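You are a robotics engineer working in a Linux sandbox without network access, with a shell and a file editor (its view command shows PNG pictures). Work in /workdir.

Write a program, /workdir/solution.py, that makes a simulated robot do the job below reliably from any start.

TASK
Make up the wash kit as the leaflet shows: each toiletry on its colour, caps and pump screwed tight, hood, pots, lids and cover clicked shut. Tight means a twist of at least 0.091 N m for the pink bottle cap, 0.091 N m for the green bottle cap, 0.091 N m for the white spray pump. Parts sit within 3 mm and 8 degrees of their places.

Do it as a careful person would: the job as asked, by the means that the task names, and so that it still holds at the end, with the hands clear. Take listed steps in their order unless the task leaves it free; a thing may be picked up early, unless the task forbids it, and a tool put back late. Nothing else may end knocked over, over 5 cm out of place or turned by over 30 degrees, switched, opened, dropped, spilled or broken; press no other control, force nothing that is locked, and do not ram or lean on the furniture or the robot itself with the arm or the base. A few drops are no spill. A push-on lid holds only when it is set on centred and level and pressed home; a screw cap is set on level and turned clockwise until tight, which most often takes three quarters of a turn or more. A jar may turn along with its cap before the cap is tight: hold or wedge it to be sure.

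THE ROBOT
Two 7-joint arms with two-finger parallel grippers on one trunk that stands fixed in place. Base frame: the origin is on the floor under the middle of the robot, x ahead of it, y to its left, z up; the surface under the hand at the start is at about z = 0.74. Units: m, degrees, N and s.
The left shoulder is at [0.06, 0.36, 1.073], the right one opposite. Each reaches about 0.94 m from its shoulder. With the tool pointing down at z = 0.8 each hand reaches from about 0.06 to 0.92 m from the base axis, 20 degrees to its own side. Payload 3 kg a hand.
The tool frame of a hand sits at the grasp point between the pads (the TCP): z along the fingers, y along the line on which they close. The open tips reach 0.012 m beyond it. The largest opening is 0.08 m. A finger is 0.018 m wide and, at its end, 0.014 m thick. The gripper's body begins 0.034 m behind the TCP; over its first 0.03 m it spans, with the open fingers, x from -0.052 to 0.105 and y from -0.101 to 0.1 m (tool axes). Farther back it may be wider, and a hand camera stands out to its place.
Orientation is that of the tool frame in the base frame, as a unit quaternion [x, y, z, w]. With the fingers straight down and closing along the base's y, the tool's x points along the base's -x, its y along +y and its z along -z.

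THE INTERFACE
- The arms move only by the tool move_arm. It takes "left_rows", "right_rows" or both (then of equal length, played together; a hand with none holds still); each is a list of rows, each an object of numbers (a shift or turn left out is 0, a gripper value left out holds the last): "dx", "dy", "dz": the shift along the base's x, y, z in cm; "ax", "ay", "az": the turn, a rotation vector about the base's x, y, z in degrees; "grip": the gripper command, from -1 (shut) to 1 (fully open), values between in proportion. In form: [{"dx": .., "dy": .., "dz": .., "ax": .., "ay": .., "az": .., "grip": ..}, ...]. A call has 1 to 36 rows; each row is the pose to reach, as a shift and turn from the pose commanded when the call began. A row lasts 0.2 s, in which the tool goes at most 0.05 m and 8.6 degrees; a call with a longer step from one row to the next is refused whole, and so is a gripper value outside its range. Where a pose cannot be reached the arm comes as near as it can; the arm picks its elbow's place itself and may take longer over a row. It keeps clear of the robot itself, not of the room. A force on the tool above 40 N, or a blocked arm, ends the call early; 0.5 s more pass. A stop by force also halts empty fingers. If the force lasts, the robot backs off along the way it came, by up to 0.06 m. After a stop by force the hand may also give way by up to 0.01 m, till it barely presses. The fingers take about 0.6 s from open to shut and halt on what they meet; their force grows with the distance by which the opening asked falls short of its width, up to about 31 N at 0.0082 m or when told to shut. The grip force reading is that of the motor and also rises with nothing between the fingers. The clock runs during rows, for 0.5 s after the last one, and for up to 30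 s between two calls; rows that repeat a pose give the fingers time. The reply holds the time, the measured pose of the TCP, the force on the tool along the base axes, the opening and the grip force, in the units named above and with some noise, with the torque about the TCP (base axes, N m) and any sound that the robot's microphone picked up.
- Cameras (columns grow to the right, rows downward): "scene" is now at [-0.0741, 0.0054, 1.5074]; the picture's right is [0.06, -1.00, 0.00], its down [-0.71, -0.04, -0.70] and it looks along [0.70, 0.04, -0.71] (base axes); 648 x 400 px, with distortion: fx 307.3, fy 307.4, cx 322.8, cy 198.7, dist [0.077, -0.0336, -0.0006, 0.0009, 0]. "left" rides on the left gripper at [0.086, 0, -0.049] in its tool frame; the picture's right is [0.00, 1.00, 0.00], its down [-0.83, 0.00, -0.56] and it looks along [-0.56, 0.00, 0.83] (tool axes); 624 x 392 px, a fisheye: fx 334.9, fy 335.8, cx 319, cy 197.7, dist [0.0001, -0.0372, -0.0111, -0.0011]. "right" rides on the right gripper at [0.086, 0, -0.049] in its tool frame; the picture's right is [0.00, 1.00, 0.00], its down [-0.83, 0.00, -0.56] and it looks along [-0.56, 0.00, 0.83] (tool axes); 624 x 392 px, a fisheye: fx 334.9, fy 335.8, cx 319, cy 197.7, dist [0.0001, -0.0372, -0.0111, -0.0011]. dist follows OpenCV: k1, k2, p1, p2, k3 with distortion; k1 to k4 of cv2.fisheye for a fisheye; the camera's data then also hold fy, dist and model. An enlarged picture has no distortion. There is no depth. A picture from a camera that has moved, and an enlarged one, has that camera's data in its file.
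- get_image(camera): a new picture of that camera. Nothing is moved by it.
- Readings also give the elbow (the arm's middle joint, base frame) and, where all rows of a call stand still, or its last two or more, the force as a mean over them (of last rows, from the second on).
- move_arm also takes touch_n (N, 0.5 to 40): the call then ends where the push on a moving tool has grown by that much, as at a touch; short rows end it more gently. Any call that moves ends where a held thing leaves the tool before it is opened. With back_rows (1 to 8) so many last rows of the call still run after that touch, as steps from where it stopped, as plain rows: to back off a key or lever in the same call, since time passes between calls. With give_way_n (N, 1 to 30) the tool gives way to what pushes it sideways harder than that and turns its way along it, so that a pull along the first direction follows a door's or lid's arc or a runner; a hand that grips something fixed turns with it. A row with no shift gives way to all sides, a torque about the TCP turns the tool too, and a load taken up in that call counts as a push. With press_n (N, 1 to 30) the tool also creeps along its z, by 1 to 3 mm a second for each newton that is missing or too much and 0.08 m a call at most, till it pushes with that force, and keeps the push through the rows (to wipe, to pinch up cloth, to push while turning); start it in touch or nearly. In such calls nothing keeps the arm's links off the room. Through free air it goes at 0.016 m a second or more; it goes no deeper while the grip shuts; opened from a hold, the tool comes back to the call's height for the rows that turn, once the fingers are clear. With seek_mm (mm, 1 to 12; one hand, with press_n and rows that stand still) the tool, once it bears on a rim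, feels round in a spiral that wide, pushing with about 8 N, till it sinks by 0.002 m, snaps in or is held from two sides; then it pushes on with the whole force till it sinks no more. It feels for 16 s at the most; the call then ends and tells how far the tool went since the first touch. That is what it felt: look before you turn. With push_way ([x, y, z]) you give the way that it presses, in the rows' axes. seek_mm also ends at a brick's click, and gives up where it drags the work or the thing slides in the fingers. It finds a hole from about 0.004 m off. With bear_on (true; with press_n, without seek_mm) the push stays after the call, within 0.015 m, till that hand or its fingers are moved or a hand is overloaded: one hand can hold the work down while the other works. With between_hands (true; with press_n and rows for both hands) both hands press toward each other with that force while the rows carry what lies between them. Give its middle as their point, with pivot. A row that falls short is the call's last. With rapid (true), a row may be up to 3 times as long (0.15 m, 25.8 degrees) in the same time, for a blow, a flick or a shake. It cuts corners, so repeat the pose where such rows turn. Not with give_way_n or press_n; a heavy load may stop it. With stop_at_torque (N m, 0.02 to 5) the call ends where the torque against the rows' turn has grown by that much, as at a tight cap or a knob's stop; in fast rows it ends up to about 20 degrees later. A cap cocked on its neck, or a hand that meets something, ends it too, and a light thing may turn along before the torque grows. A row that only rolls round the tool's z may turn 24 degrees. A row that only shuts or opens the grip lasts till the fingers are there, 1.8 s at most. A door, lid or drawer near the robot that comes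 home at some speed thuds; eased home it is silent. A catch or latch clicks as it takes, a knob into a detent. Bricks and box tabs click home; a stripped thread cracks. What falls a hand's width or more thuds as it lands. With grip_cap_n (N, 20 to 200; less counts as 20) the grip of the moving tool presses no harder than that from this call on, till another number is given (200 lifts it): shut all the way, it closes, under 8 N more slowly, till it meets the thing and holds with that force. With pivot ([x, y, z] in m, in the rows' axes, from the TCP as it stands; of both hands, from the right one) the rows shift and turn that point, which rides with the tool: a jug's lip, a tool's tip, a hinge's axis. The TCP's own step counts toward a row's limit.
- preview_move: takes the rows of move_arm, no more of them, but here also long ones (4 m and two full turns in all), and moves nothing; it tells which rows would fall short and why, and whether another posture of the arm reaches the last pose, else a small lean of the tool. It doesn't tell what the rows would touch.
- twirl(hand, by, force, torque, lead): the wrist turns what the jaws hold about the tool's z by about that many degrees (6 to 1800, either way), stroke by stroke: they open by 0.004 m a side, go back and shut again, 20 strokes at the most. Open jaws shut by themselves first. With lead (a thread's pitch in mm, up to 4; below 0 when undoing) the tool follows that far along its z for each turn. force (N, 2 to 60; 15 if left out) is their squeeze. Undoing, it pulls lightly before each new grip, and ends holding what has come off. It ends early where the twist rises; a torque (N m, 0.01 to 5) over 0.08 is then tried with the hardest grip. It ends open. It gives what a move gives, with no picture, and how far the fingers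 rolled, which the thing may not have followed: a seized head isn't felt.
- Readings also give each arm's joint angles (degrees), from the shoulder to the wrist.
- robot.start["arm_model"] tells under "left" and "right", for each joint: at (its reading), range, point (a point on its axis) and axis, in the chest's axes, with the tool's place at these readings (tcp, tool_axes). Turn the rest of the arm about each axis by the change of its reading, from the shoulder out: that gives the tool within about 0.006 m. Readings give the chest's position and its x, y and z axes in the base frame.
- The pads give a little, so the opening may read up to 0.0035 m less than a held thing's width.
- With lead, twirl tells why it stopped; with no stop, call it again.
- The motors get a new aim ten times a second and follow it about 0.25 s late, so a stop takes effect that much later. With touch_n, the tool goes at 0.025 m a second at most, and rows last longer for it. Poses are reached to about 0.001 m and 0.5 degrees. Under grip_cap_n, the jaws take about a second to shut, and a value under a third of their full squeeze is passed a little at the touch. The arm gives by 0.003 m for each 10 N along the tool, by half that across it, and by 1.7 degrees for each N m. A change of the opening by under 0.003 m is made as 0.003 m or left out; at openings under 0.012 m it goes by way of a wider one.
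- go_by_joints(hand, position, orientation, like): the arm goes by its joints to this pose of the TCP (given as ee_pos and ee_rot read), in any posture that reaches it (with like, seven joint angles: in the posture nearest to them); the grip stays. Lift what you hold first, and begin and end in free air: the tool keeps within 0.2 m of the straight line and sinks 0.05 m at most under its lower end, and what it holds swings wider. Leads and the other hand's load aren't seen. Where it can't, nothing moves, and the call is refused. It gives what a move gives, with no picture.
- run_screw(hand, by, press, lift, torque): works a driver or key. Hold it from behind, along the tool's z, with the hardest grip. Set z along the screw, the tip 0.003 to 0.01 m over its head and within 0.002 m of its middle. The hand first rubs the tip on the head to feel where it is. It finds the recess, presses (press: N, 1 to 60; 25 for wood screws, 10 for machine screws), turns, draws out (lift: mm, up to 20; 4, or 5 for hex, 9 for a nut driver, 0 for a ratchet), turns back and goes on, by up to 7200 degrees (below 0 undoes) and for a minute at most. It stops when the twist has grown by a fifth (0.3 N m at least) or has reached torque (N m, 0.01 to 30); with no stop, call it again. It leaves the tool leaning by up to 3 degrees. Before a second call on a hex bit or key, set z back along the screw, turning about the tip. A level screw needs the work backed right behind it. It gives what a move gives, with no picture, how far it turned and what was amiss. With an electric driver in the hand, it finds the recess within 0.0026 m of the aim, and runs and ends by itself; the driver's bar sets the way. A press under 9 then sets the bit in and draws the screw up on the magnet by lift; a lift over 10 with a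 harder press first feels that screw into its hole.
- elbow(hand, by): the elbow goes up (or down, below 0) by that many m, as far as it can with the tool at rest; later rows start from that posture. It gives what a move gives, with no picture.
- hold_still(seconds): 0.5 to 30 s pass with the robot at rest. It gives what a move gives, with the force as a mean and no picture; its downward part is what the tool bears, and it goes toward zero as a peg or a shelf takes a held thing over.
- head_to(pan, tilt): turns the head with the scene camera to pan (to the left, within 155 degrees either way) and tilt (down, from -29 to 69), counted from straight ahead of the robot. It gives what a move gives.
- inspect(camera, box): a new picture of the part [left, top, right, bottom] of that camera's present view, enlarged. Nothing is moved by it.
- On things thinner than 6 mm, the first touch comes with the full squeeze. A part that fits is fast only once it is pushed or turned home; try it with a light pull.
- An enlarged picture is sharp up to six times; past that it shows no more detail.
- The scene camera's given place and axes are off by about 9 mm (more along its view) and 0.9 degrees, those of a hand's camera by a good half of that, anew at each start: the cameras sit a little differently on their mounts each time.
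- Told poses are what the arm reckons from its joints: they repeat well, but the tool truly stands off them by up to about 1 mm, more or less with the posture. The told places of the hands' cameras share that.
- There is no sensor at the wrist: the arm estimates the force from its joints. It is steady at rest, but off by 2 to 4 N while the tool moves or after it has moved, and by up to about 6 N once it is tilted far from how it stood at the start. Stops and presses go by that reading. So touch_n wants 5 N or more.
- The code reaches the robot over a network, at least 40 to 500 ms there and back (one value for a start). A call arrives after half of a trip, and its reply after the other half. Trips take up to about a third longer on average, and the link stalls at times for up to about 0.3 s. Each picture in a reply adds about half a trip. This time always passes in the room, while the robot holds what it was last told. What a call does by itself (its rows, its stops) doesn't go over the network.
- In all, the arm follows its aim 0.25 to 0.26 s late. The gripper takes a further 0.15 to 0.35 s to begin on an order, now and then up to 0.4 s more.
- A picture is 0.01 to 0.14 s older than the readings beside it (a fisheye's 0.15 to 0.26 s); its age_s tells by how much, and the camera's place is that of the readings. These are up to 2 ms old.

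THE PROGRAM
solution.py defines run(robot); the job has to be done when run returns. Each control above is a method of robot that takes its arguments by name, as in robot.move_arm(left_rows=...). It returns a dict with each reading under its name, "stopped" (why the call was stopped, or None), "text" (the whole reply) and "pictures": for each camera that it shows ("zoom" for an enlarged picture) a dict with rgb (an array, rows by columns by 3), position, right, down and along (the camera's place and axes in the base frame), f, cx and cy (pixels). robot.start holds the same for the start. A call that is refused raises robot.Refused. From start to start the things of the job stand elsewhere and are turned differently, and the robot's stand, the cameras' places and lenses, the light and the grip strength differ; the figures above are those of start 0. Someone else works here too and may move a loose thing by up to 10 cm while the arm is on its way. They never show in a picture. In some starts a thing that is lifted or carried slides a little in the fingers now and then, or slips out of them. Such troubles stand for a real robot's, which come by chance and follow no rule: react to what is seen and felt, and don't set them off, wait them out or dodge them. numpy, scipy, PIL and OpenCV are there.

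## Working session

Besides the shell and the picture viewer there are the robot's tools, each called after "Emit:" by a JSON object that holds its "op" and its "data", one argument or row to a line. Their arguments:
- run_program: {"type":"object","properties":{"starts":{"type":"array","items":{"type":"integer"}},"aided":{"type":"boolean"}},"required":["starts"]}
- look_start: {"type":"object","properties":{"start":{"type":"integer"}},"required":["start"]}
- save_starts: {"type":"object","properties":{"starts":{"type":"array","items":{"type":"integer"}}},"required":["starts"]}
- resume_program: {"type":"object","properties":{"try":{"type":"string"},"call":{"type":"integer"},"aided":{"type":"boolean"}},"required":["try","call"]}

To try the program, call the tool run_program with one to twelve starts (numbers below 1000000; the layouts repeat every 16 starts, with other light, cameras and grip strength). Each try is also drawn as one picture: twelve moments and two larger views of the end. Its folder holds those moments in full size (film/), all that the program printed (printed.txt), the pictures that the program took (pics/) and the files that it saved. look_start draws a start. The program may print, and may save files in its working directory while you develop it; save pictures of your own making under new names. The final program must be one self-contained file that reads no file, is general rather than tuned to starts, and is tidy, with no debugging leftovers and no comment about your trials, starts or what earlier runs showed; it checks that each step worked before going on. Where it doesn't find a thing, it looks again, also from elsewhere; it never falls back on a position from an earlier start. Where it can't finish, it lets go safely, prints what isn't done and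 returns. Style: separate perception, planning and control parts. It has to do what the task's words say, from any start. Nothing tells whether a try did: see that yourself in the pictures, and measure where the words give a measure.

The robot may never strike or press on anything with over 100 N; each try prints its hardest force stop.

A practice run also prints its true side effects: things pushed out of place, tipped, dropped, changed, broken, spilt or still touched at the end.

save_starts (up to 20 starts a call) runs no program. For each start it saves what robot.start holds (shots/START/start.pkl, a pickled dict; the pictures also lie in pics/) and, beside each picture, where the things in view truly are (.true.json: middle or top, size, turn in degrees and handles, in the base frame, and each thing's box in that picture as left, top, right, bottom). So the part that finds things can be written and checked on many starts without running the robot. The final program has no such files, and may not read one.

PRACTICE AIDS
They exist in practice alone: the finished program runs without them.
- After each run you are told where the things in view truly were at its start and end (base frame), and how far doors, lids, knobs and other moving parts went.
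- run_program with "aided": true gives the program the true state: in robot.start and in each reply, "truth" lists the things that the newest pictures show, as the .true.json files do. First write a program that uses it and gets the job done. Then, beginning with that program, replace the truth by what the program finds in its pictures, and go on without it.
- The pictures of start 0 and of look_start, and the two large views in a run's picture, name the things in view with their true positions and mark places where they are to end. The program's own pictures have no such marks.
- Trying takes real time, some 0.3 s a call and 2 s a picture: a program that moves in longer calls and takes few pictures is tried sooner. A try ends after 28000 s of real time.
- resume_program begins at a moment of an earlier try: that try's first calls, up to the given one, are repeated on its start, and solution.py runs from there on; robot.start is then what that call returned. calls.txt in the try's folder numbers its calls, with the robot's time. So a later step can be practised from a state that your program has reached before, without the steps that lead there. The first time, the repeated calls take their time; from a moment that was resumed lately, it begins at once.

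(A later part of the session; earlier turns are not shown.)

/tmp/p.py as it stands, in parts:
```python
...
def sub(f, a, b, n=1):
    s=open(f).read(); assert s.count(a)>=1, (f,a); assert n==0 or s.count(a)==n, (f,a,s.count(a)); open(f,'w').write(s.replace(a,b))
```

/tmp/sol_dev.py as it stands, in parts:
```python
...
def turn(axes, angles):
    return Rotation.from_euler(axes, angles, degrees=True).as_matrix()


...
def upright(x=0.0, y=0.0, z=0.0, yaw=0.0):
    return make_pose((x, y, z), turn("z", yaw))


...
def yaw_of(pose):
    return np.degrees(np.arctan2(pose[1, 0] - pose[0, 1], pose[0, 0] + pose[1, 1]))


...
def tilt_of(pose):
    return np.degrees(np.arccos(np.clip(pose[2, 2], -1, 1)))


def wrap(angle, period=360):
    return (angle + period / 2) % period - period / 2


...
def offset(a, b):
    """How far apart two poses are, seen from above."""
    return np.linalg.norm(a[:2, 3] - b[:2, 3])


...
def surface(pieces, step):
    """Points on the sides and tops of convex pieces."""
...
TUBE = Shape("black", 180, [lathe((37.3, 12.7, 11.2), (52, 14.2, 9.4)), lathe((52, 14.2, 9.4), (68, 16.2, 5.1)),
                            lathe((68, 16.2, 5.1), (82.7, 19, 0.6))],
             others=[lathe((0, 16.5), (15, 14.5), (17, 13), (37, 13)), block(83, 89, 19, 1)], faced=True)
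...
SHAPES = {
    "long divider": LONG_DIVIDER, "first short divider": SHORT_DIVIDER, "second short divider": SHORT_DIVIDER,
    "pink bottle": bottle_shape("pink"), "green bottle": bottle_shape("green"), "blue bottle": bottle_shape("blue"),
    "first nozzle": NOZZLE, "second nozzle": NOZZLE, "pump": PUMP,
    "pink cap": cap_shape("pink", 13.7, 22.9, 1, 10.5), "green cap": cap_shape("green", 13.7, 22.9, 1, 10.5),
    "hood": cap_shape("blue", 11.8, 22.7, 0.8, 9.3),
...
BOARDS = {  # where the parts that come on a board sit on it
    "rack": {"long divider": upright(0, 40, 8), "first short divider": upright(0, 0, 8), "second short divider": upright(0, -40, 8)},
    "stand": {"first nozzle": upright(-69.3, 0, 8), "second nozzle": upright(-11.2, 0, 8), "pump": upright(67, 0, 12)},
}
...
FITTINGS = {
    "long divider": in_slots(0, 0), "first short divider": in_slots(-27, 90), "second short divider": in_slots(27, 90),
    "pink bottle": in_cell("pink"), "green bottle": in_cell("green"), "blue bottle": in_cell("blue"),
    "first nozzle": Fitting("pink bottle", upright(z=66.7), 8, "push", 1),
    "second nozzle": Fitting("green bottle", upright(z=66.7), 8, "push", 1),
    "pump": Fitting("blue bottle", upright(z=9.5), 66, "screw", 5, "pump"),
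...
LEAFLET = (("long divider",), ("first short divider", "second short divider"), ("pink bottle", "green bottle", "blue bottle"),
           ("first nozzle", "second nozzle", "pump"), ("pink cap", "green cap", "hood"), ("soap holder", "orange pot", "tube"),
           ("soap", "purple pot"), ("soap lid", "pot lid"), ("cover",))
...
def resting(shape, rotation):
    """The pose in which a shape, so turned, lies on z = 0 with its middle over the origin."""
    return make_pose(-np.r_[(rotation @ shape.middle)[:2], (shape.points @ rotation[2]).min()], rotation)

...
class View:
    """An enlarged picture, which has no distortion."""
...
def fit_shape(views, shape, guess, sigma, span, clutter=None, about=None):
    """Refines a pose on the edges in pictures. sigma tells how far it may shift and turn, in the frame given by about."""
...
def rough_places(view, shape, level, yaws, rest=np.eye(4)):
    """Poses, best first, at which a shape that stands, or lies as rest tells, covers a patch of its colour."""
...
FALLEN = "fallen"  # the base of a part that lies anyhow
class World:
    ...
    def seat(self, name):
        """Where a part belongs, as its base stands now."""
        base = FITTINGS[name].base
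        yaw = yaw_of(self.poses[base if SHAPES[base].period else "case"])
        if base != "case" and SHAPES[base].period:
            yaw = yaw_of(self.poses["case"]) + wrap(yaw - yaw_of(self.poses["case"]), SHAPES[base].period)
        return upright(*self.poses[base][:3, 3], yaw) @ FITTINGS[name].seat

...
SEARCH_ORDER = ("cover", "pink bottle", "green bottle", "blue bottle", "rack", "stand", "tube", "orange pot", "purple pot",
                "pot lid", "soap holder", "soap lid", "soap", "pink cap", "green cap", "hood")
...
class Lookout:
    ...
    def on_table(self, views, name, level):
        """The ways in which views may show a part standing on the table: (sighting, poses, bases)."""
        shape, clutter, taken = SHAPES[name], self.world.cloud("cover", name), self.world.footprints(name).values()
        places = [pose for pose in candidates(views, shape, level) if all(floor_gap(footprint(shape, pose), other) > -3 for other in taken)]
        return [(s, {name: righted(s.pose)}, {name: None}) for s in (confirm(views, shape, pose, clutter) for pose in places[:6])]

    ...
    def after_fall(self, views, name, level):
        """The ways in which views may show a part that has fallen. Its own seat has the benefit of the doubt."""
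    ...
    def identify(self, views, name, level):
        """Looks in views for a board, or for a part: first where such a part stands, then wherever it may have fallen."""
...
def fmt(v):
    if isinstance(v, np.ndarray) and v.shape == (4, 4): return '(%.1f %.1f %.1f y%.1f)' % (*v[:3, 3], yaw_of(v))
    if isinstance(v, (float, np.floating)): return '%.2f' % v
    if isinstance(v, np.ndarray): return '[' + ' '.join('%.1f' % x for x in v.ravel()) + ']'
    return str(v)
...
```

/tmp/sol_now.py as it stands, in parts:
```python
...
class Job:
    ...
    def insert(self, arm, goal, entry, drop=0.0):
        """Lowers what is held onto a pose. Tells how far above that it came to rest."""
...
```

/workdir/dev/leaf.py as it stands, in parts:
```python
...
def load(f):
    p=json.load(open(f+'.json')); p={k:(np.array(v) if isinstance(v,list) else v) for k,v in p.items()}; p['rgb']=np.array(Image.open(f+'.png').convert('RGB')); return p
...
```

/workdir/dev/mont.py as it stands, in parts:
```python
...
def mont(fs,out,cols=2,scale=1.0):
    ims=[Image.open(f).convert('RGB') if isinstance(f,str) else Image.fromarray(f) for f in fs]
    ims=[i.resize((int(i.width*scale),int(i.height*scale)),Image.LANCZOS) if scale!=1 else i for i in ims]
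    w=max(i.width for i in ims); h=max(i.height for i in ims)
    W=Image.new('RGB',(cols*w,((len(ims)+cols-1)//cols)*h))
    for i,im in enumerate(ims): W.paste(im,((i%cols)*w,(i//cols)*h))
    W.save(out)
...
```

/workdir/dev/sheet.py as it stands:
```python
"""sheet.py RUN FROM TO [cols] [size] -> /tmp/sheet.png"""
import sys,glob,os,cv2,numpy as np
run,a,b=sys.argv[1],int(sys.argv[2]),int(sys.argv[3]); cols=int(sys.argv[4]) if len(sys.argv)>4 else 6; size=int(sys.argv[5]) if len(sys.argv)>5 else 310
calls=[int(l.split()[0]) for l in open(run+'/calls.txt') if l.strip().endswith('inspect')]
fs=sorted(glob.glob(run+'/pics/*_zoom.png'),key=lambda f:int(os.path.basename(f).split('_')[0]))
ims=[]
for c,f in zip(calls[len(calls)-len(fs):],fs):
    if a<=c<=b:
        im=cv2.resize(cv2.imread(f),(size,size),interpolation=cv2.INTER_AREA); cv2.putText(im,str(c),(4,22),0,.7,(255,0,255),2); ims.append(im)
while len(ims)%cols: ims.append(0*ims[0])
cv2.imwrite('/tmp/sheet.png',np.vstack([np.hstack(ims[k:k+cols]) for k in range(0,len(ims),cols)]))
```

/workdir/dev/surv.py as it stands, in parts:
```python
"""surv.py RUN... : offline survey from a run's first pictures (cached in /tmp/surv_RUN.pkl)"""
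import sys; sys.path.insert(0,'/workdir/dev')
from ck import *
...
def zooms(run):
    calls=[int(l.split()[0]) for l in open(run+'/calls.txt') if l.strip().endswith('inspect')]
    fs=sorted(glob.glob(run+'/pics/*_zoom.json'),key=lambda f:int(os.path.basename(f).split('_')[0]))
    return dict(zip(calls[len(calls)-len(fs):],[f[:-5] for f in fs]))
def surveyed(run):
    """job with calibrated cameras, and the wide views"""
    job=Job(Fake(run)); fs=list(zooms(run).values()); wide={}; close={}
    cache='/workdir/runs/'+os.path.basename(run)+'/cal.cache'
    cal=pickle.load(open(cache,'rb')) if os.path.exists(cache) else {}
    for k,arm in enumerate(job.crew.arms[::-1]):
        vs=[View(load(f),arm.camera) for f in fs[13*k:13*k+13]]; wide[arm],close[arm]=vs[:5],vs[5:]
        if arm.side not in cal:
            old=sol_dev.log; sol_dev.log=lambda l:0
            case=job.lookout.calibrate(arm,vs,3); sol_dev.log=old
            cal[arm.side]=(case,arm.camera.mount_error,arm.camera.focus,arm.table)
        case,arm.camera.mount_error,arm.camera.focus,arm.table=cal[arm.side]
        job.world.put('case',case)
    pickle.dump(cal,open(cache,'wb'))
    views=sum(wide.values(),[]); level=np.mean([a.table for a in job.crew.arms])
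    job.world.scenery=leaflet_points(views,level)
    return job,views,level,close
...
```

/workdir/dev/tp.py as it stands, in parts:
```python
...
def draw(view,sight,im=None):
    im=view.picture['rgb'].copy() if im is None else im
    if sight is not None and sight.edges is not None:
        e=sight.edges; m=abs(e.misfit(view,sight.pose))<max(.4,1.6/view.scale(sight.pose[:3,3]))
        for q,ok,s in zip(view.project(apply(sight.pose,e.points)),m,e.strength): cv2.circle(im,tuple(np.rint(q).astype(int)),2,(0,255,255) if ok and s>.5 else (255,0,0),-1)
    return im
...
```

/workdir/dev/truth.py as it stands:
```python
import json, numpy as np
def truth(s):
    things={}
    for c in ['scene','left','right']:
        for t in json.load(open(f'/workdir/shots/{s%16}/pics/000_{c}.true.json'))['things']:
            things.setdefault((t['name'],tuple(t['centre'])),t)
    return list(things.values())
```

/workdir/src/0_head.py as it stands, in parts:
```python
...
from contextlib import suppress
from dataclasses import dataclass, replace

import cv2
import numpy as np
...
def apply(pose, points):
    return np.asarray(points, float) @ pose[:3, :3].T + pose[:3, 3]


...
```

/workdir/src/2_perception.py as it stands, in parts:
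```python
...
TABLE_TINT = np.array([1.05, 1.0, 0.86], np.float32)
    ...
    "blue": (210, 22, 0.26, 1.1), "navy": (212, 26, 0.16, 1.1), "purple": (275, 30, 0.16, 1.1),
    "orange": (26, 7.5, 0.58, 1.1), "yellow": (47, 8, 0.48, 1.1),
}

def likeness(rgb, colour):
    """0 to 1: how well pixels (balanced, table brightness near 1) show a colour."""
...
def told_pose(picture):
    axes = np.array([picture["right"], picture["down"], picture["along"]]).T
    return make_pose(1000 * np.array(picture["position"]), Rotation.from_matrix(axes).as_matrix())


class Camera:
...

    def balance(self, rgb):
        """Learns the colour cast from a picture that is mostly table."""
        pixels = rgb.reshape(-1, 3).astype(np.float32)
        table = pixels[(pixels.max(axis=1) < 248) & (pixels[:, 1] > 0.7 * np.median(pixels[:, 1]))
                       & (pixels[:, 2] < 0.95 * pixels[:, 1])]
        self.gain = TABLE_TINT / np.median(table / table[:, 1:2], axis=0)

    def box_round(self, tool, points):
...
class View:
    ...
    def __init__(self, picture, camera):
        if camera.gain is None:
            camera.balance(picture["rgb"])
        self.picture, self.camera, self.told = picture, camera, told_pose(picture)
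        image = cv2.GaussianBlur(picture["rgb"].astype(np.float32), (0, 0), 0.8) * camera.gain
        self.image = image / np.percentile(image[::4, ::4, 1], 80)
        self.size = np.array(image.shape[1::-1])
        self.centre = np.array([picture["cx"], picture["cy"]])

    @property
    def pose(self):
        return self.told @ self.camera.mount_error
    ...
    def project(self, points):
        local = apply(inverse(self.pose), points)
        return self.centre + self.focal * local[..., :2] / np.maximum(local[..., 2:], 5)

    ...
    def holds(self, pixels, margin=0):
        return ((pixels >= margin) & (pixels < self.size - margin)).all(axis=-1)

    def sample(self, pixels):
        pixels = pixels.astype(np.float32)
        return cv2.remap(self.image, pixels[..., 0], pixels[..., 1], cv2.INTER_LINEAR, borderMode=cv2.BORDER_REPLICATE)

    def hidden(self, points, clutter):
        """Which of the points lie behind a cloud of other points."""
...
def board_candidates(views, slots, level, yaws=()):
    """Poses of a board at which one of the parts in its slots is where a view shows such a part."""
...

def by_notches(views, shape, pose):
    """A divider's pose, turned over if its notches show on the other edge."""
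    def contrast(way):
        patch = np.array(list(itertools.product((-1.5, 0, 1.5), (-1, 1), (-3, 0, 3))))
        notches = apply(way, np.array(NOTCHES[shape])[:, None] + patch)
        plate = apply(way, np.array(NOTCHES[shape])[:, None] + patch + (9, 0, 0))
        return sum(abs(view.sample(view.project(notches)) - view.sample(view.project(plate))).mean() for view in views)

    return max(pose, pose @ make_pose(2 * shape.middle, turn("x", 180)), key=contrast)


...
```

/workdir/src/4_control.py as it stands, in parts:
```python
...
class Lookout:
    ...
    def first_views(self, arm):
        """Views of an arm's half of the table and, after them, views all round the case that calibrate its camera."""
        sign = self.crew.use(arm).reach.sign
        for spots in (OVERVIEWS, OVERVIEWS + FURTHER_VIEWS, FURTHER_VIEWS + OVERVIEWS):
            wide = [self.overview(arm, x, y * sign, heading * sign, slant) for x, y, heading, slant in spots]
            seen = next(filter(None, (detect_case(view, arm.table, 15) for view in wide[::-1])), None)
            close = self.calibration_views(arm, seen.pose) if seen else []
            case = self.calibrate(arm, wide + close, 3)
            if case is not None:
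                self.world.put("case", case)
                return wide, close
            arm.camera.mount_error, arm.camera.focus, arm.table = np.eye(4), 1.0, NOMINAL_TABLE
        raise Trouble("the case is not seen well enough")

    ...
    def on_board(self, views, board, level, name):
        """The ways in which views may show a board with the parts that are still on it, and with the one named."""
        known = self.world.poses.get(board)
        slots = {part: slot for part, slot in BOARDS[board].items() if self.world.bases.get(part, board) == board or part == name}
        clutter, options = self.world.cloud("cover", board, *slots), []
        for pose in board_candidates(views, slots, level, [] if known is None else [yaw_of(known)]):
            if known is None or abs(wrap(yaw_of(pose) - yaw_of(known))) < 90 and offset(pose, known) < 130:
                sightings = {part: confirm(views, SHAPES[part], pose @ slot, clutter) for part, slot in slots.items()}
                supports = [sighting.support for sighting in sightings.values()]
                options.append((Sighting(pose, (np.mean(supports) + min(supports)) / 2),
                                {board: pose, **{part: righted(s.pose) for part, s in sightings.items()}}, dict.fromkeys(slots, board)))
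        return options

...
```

```bash
cd /workdir; cp -r src src_v6; cat dev/p.py; cat > /tmp/e1.py <<'E'
import sys; sys.path.insert(0,'/workdir/dev')
from p import sub
P='/workdir/src/2_perception.py'; C='/workdir/src/4_control.py'; H='/workdir/src/0_head.py'
sub(P,'''    def balance(self, rgb):
        """Learns the colour cast from a picture that is mostly table."""
        pixels = rgb.reshape(-1, 3).astype(np.float32)
        table = pixels[(pixels.max(axis=1) < 248) & (pixels[:, 1] > 0.7 * np.median(pixels[:, 1]))
                       & (pixels[:, 2] < 0.95 * pixels[:, 1])]
        self.gain = TABLE_TINT / np.median(table / table[:, 1:2], axis=0)
''','''    def balance(self, views):
        """Learns the colour cast from the commonest tint in some views, which is the table's."""
        pixels = np.vstack([cv2.GaussianBlur(view.picture["rgb"].astype(np.float32), (0, 0), 3)[::4, ::4].reshape(-1, 3) for view in views])
        pixels = pixels[(pixels.max(axis=1) < 248) & (pixels[:, 1] > 0.8 * np.median(pixels[:, 1]))]
        counts, reds, blues = np.histogram2d(*(pixels[:, ::2] / pixels[:, 1:2]).T, bins=200, range=((0.6, 1.6), (0.4, 1.4)))
        red, blue = np.unravel_index(cv2.GaussianBlur(counts, (0, 0), 2.5).argmax(), counts.shape)
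        self.gain = TABLE_TINT / np.float32([reds[red:red + 2].mean(), 1, blues[blue:blue + 2].mean()])
''')
sub(P,'''        if camera.gain is None:
            camera.balance(picture["rgb"])
        self.picture, self.camera, self.told = picture, camera, told_pose(picture)
        image = cv2.GaussianBlur(picture["rgb"].astype(np.float32), (0, 0), 0.8) * camera.gain
        self.image = image / np.percentile(image[::4, ::4, 1], 80)
        self.size = np.array(image.shape[1::-1])
        self.centre = np.array([picture["cx"], picture["cy"]])
''','''        self.picture, self.camera, self.told = picture, camera, told_pose(picture)
        self.size, self.centre = np.array(picture["rgb"].shape[1::-1]), np.array([picture["cx"], picture["cy"]])

    @cached_property
    def image(self):
        image = cv2.GaussianBlur(self.picture["rgb"].astype(np.float32), (0, 0), 0.8) * self.camera.gain
        return image / np.percentile(image[::4, ::4, 1], 80)
''')
sub(H,'''from dataclasses import dataclass, replace
''','''from dataclasses import dataclass, replace
from functools import cached_property
''')
sub(C,'''            seen = next(filter(None, (detect_case''','''            arm.camera.balance(wide)
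            seen = next(filter(None, (detect_case''')
sub('/workdir/dev/surv.py',"wide[arm],close[arm]=vs[:5],vs[5:]","wide[arm],close[arm]=vs[:5],vs[5:]; arm.camera.balance(vs[:5])")
E
python3 /tmp/e1.py; cat > /tmp/t3.py <<'E'
import sys; sys.path.insert(0,'/workdir/dev')
from surv import *
sol_dev.log=lambda l:0
for run in ['runs/056_start111','runs/055_start104','runs/055_start102','runs/050_start71','runs/055_start107']:
    job,views,level,close=surveyed(run)
    for b in BOARDS:
        o=job.lookout.on_board(views,b,level,b); o.sort(key=lambda o:-o[0].merit); pose=o[0][0].pose
        a,c=SHAPES[b].box[0,1],SHAPES[b].box[0,3]
        pts=apply(pose,[(x,y,8) for x in np.linspace(-.9*a,.9*a,12) for y in np.linspace(-.85*c,.85*c,6)])
        S=[]
        for v in views:
            p=v.project(pts); p=p[v.holds(p)]
            if len(p): S.append(cv2.cvtColor(v.sample(p[None]),cv2.COLOR_RGB2HSV)[0])
        S=np.vstack(S); print(run[5:],b,round(o[0][0].support,2),len(S),[np.percentile(S[:,k],[10,30,50,70,90]).round(2) for k in range(3)])
    T=cv2.cvtColor(views[3].image[200:600:5,::5].copy(),cv2.COLOR_RGB2HSV).reshape(-1,3); print('   table',[np.percentile(T[:,k],[10,30,50,70,90]).round(2) for k in range(3)])
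E
python3 /tmp/t3.py
```

```text
import re
def sub(f, a, b, n=1):
    s=open(f).read(); assert s.count(a)>=1, (f,a); assert n==0 or s.count(a)==n, (f,a,s.count(a)); open(f,'w').write(s.replace(a,b))
056_start111 rack 0.77 278 [array([ 34.68,  35.23,  35.87,  38.65, 209.47]), array([0.26, 0.4 , 0.43, 0.46, 0.49]), array([0.23, 0.46, 0.7 , 0.8 , 0.92])]
056_start111 stand 0.85 197 [array([34.87, 35.15, 35.6 , 36.19, 39.54]), array([0.16, 0.37, 0.39, 0.43, 0.45]), array([0.74, 0.85, 0.91, 0.98, 1.04])]
   table [array([ 41.38,  43.77,  44.42,  45.46, 165.8 ]), array([0.03, 0.17, 0.18, 0.19, 0.38]), array([0.69, 0.91, 0.97, 1.02, 1.09])]
055_start104 rack 0.86 284 [array([ 35.2 ,  35.56,  35.91, 122.46, 208.85]), array([0.38, 0.42, 0.45, 0.47, 0.49]), array([0.17, 0.49, 0.72, 0.81, 0.94])]
055_start104 stand 0.9 210 [array([34.89, 35.38, 35.79, 36.31, 40.11]), array([0.14, 0.38, 0.4 , 0.44, 0.46]), array([0.72, 0.82, 0.9 , 0.96, 1.02])]
   table [array([ 40.65,  43.07,  44.09,  45.37, 146.43]), array([0.04, 0.18, 0.18, 0.19, 0.4 ]), array([0.66, 0.89, 0.94, 1.02, 1.09])]
055_start102 rack 0.85 327 [array([ 33.95,  34.6 ,  35.2 ,  39.92, 206.13]), array([0.38, 0.42, 0.44, 0.47, 0.58]), array([0.22, 0.53, 0.7 , 0.83, 0.93])]
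055_start102 stand 0.9 221 [array([33.77, 34.32, 34.96, 35.48, 38.44]), array([0.16, 0.38, 0.39, 0.43, 0.45]), array([0.76, 0.84, 0.91, 0.97, 1.02])]
   table [array([ 40.5 ,  42.53,  43.63,  45.17, 172.08]), array([0.06, 0.18, 0.18, 0.19, 0.38]), array([0.64, 0.91, 0.97, 1.03, 1.09])]
050_start71 rack 0.78 287 [array([ 35.05,  35.66,  36.33,  43.29, 206.72]), array([0.35, 0.43, 0.45, 0.48, 0.51]), array([0.17, 0.44, 0.64, 0.78, 0.88])]
050_start71 stand 0.9 285 [array([34.7 , 35.07, 35.43, 35.87, 37.86]), array([0.3 , 0.38, 0.4 , 0.44, 0.47]), array([0.74, 0.85, 0.91, 0.97, 1.02])]
   table [array([ 39.51,  42.99,  43.65,  44.43, 158.06]), array([0.03, 0.18, 0.18, 0.19, 0.41]), array([0.64, 0.89, 0.95, 1.02, 1.07])]
055_start107 rack 0.86 266 [array([ 34.5 ,  34.9 ,  35.22,  40.8 , 208.1 ]), array([0.26, 0.4 , 0.44, 0.46, 0.5 ]), array([0.24, 0.45, 0.67, 0.8 , 0.9 ])]
055_start107 stand 0.89 278 [array([34.42, 34.75, 35.12, 35.64, 37.78]), array([0.23, 0.38, 0.4 , 0.42, 0.45]), array([0.76, 0.87, 0.92, 0.97, 1.04])]
   table [array([ 38.98,  43.28,  44.07,  45.09, 152.36]), array([0.06, 0.18, 0.19, 0.19, 0.41]), array([0.71, 0.91, 0.98, 1.02, 1.09])]
```

```bash
cd /workdir; cat > /tmp/e2.py <<'E'
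import sys; sys.path.insert(0,'/workdir/dev')
from p import sub
P='/workdir/src/2_perception.py'; C='/workdir/src/4_control.py'
sub(P,'''"yellow": (47, 8, 0.48, 1.1),
''','''"yellow": (47, 8, 0.48, 1.1), "wood": (35, 6, 0.3, 0.58),
''')
sub(P,'''def by_notches(''','''def colour_share(views, shape, pose, clutter):
    """How much of a shape, as far as the views have it in sight, shows its colour."""
    points, likes = apply(pose, surface(shape.pieces, shape.radius / 8)), []
    for view in views:
        pixels = view.project(points)
        seen = view.holds(pixels) & ~view.hidden(points, clutter)
        likes += [*likeness(view.sample(pixels[None]), shape.colour)[0, seen]]
    return float(np.mean(likes or [0]))


def by_notches(''')
sub(C,'''            if known is None or abs(wrap(yaw_of(pose) - yaw_of(known))) < 90 and offset(pose, known) < 130:
''','''            near = known is None or abs(wrap(yaw_of(pose) - yaw_of(known))) < 90 and offset(pose, known) < 130
            if near and colour_share(views, SHAPES[board], pose, clutter) > 0.3:
''')
E
python3 /tmp/e2.py; cat > /tmp/t3.py <<'E'
import sys; sys.path.insert(0,'/workdir/dev')
from surv import *
sol_dev.log=lambda l:0
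for run in ['runs/056_start111','runs/055_start104','runs/055_start102','runs/050_start71','runs/055_start107','runs/055_start110']:
    job,views,level,close=surveyed(run)
    for b in BOARDS:
        ps=board_candidates(views,BOARDS[b],level)
        print(run[5:],b,[(np.rint(p[:2,3]).astype(int).tolist(),round(colour_share(views,SHAPES[b],p,None),2)) for p in ps][:9])
E
python3 /tmp/t3.py; python3 dev/sheet.py runs/055_start111 700 800 8 240
```

```text
056_start111 rack [([852, 312], 0.53), ([931, 304], 0.25), ([704, -299], 0.22), ([784, -294], 0.0), ([823, -262], 0.02), ([902, -255], 0.03), ([771, 291], 0.27), ([851, 283], 0.49), ([814, 343], 0.38)]
056_start111 stand [([682, -329], 0.72), ([690, -249], 0.43)]
055_start104 rack [([721, -302], 0.23), ([799, -322], 0.01), ([862, 157], 0.47), ([942, 159], 0.2), ([717, -308], 0.24), ([795, -328], 0.01), ([862, 186], 0.44), ([942, 187], 0.17), ([822, 170], 0.34)]
055_start104 stand [([674, -304], 0.72), ([677, -223], 0.44)]
055_start102 rack [([763, -381], 0.09), ([837, -350], 0.0), ([763, -390], 0.08), ([837, -358], 0.0), ([824, 258], 0.51), ([904, 255], 0.24), ([782, 231], 0.37), ([862, 228], 0.37), ([745, 289], 0.26)]
055_start102 stand [([687, -296], 0.72), ([692, -216], 0.44)]
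050_start71 rack [([845, 326], 0.46), ([924, 311], 0.2), ([769, -312], 0.07), ([844, -340], 0.02), ([812, 370], 0.34), ([876, 323], 0.39), ([878, -358], 0.02), ([953, -386], 0.02), ([771, 367], 0.26)]
050_start71 stand [([736, -148], 0.49), ([714, -226], 0.72), ([640, 382], 0.0)]
055_start107 rack [([719, -313], 0.2), ([797, -328], 0.04), ([884, 299], 0.5), ([958, 271], 0.24), ([876, 284], 0.47), ([950, 256], 0.22), ([818, 353], 0.22), ([893, 325], 0.45), ([833, -329], 0.07)]
055_start107 stand [([691, -135], 0.52), ([688, -216], 0.74)]
055_start110 rack [([708, -367], 0.08), ([788, -362], 0.0), ([845, 313], 0.52), ([920, 339], 0.27), ([832, 347], 0.45), ([908, 374], 0.23), ([829, -231], 0.0), ([834, -310], 0.02), ([778, 260], 0.23)]
055_start110 stand [([699, -129], 0.48), ([688, -209], 0.73), ([720, 294], 0.09), ([663, 235], 0.0)]
```

View /tmp/sheet.png

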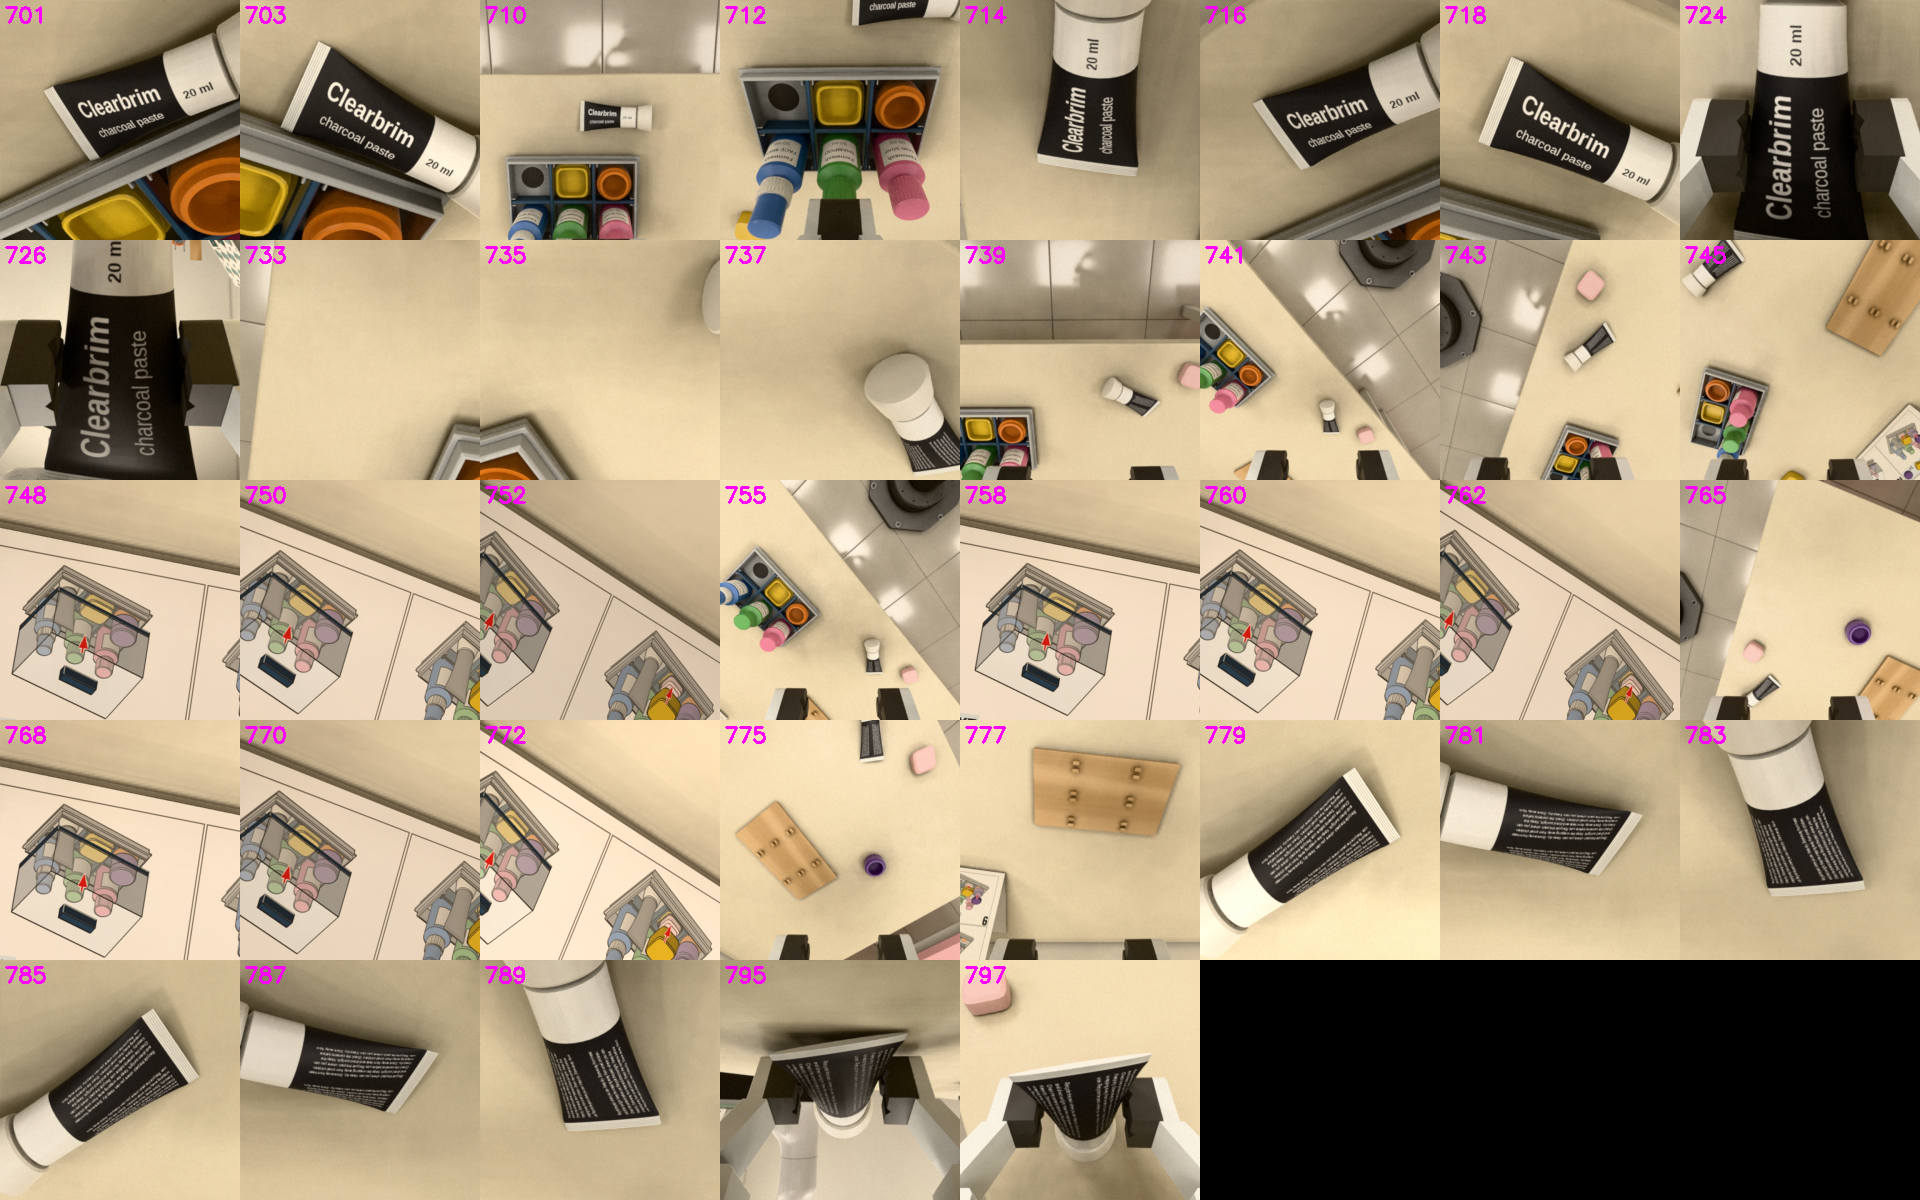

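```bash
cd /workdir; cat > dev/t111.py <<'E'
import sys; sys.path.insert(0,'/workdir/dev')
from surv import *
run='runs/055_start111'
quiet=sol_dev.log; sol_dev.log=lambda l:0
job,views,level,close=surveyed(run); w=job.world
for n in SEARCH_ORDER: job.lookout.identify(views,n,level)
sol_dev.log=quiet
for step in LEAFLET[:6]:
    for n in step:
        if n!='tube': w.poses[n],w.bases[n]=w.seat(n),FITTINGS[n].base
Z=zooms(run); arm=job.crew.left
w.poses['tube']=upright(580,130,level); w.bases['tube']=FALLEN
def V(*cs): return [View(load(Z[c]),arm.camera) for c in cs]
if __name__=='__main__':
  for cs in ((739,741),(739,741,743),(741,743,745),(743,745,755),(745,755,765),(755,765,775),(765,775,777),(779,781,783),(748,750,752)):
    vs=V(*cs); t=time.time()
    print(cs,'table',[(fmt(o[0].pose),round(o[0].support,2)) for o in job.lookout.on_table(vs,'tube',level)])
    o=job.lookout.after_fall(vs,'tube',level); o.sort(key=lambda o:-o[0].merit)
    print('    ',[(fmt(apply(x[0].pose,TUBE.middle)),round(tilt_of(x[0].pose)),round(x[0].support,2),round(colour_share(vs,TUBE,x[0].pose,None),2)) for x in o[:5]],round(time.time()-t,1))
E
python3 dev/t111.py
```

```text
(739, 741) table []
#0     seated 0.58 (658.6 -33.3 743.4 y-95.9)
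     [('[733.7 280.2 765.1]', 100, 0.49, 0.38), ('[580.0 130.0 799.5]', 0, 0.12, 0.0)] 2.3
(739, 741, 743) table [('(492.6 -26.8 739.5 y-134.3)', 0.4)]
#0     seated 0.60 (658.6 -33.4 743.4 y-98.3)
     [('[733.7 280.2 765.1]', 100, 0.49, 0.28), ('[585.7 391.2 750.4]', 107, 0.49, 0.47), ('[669.2 32.6 807.5]', 3, 0.48, 0.35), ('[707.4 18.7 763.1]', 106, 0.42, 0.46), ('[701.8 23.4 776.4]', 66, 0.41, 0.45)] 4.3
(741, 743, 745) table [('(931.3 -8.4 739.6 y177.8)', 0.69), ('(703.3 -89.7 739.5 y-151.0)', 0.0), ('(623.3 259.8 739.5 y-123.8)', 0.3), ('(492.6 -26.8 739.5 y-134.3)', 0.4)]
#0     seated 0.33 (658.8 -35.7 743.5 y-96.9)
     [('[643.7 -52.9 767.0]', 93, 0.67, 0.47), ('[643.7 -52.9 767.0]', 92, 0.67, 0.48), ('[643.7 -53.1 766.9]', 92, 0.66, 0.48), ('[645.9 -42.1 778.4]', 96, 0.65, 0.41), ('[701.4 20.0 780.8]', 135, 0.64, 0.4)] 4.9
(743, 745, 755) table [('(931.3 -8.4 739.6 y177.8)', 0.69), ('(703.3 -89.7 739.5 y-151.0)', 0.0), ('(623.3 259.8 739.5 y-123.8)', 0.3), ('(492.6 -26.8 739.5 y-134.3)', 0.4)]
#0     seated 0.30 (661.8 -34.4 743.5 y-98.1)
     [('[643.3 -58.6 762.1]', 81, 0.71, 0.44), ('[643.3 -58.6 762.1]', 82, 0.69, 0.44), ('[645.0 -59.0 761.3]', 87, 0.67, 0.42), ('[645.1 -59.0 761.3]', 87, 0.66, 0.42), ('[645.0 -59.1 761.3]', 87, 0.66, 0.42)] 6.2
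(745, 755, 765) table [('(931.3 -8.4 739.6 y177.8)', 0.69), ('(703.3 -89.7 739.5 y-151.0)', 0.0), ('(623.3 259.8 739.5 y-123.8)', 0.28), ('(542.0 230.1 739.5 y-132.3)', 0.39), ('(565.1 238.2 739.5 y-155.7)', 0.38), ('(761.5 307.9 739.6 y169.0)', 0.38)]
#0     seated 0.30 (661.7 -34.6 743.5 y-98.1)
     [('[643.3 -58.6 762.1]', 81, 0.71, 0.44), ('[643.3 -58.6 762.1]', 82, 0.69, 0.44), ('[645.0 -59.0 761.3]', 87, 0.67, 0.42), ('[645.1 -59.0 761.3]', 87, 0.66, 0.42), ('[645.0 -59.1 761.3]', 87, 0.66, 0.42)] 5.4
(755, 765, 775) table [('(542.0 230.1 739.5 y-132.3)', 0.39), ('(565.1 238.2 739.5 y-155.7)', 0.38), ('(761.5 307.9 739.6 y169.0)', 0.38), ('(617.9 260.8 739.5 y-126.0)', 0.25), ('(803.2 627.2 739.5 y-67.3)', 0.59), ('(992.8 454.1 739.4 y-8.3)', 0.58)]
#0     seated 0.40 (662.1 -34.4 743.5 y-97.4)
     [('[544.8 234.0 806.6]', 28, 0.47, 0.4), ('[753.1 311.4 808.9]', 41, 0.37, 0.4), ('[558.5 243.1 801.9]', 16, 0.35, 0.4), ('[558.4 195.8 752.8]', 98, 0.35, 0.41), ('[552.1 196.4 774.3]', 91, 0.31, 0.43)] 3.4
(765, 775, 777) table [('(542.0 230.1 739.5 y-132.3)', 0.65), ('(565.1 238.2 739.5 y-155.7)', 0.64), ('(761.5 307.9 739.6 y169.0)', 0.27), ('(617.9 260.8 739.5 y-126.0)', 0.34), ('(803.2 627.2 739.5 y-67.3)', 0.59), ('(992.8 454.1 739.4 y-8.3)', 0.35)]
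#0     seated 0.00 (658.6 -37.1 743.5 y-96.6)
     [('[603.4 257.0 746.4]', 98, 0.87, 0.29), ('[753.4 311.1 808.1]', 43, 0.29, 0.29)] 2.2
(779, 781, 783) table []
#0     seated 0.00 (658.6 -37.1 743.5 y-96.6)
     [('[603.6 258.4 747.8]', 99, 0.78, 0.67), ('[603.6 258.4 747.8]', 99, 0.78, 0.67)] 1.1
(748, 750, 752) table []
#0     seated 0.00 (658.6 -37.1 743.5 y-96.6)
     [] 0.3
```

```bash
cd /workdir; cat > /tmp/t4.py <<'E'
import sys; sys.path.insert(0,'/workdir/dev')
from t111 import *
ims=[]
true=max(job.lookout.after_fall(V(779,781,783),'tube',level),key=lambda o:o[0].merit)[0].pose
for c in (739,741,743,755,765,775,710):
    v=V(c)[0]; p=v.project(apply(true,TUBE.middle)).astype(int) if c!=710 else np.array([380,290]); x,y=np.clip(p,80,624-80)
    s=fit_shape([v],TUBE,true,(12,12,12,10,10,8),4)
    print(c,round(s.support,2),round(colour_share([v],TUBE,true,None),2),[(fmt(apply(r,TUBE.middle))) for r in rough_places(v,TUBE,level,np.arange(0,360,400/TUBE.radius),resting(TUBE,turn('x',98)))])
    crop=lambda im: cv2.resize(im[y-80:y+80,x-80:x+80],(320,320))
    ims+=[crop(draw(v,s,np.clip(v.image*210,0,255).astype(np.uint8))),crop(np.repeat((255*likeness(v.image,'black')).astype(np.uint8)[...,None],3,2))]
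mont(ims,'/tmp/m.png',6,1)
E
python3 /tmp/t4.py
```

```text
#0     seated 0.00 (658.6 -37.1 743.5 y-96.6)
739 0.73 0.4 ['[745.3 44.6 749.2]', '[746.8 285.2 749.2]', '[745.8 43.4 749.2]', '[603.5 258.9 749.2]']
741 0.64 0.37 ['[585.9 392.2 749.2]', '[826.8 270.4 749.2]', '[652.7 -49.6 749.2]', '[654.6 -49.3 749.2]', '[654.0 -49.3 749.2]', '[653.6 -49.9 749.2]', '[650.0 -50.2 749.2]', '[654.5 -45.2 749.2]', '[710.2 30.6 749.2]', '[286.3 86.9 749.2]', '[347.3 38.2 749.2]', '[604.1 257.0 749.2]']
743 1.0 0.43 ['[728.8 -4.7 749.2]', '[716.1 6.8 749.2]', '[359.7 232.1 749.2]', '[500.9 -87.0 749.2]', '[742.5 17.1 749.2]', '[712.6 4.7 749.2]', '[711.4 4.5 749.2]', '[602.8 258.8 749.2]', '[650.3 -38.4 749.2]']
755 0.65 0.41 ['[641.8 418.2 749.2]', '[862.5 232.0 749.2]', '[655.5 -55.5 749.2]', '[655.2 -55.0 749.2]', '[655.1 -55.7 749.2]', '[655.6 -55.3 749.2]', '[655.1 -55.8 749.2]', '[707.4 34.4 749.2]', '[705.2 24.2 749.2]', '[375.9 16.5 749.2]', '[375.4 17.3 749.2]', '[604.3 256.3 749.2]']
765 0.88 0.3 ['[550.7 171.8 749.2]', '[790.9 258.0 749.2]', '[562.8 192.9 749.2]', '[567.7 193.3 749.2]', '[414.2 367.1 749.2]', '[413.7 367.6 749.2]']
775 1.0 0.36 ['[1074.9 512.9 749.2]', '[844.3 707.2 749.2]', '[604.0 256.9 749.2]']
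710 0.0 0.0 ['[562.5 41.3 749.2]', '[652.5 -50.1 749.2]', '[651.8 -50.0 749.2]', '[652.1 -50.2 749.2]', '[655.0 -55.5 749.2]', '[704.6 24.9 749.2]', '[655.1 -55.3 749.2]', '[703.7 24.4 749.2]', '[684.2 32.5 749.2]']
```

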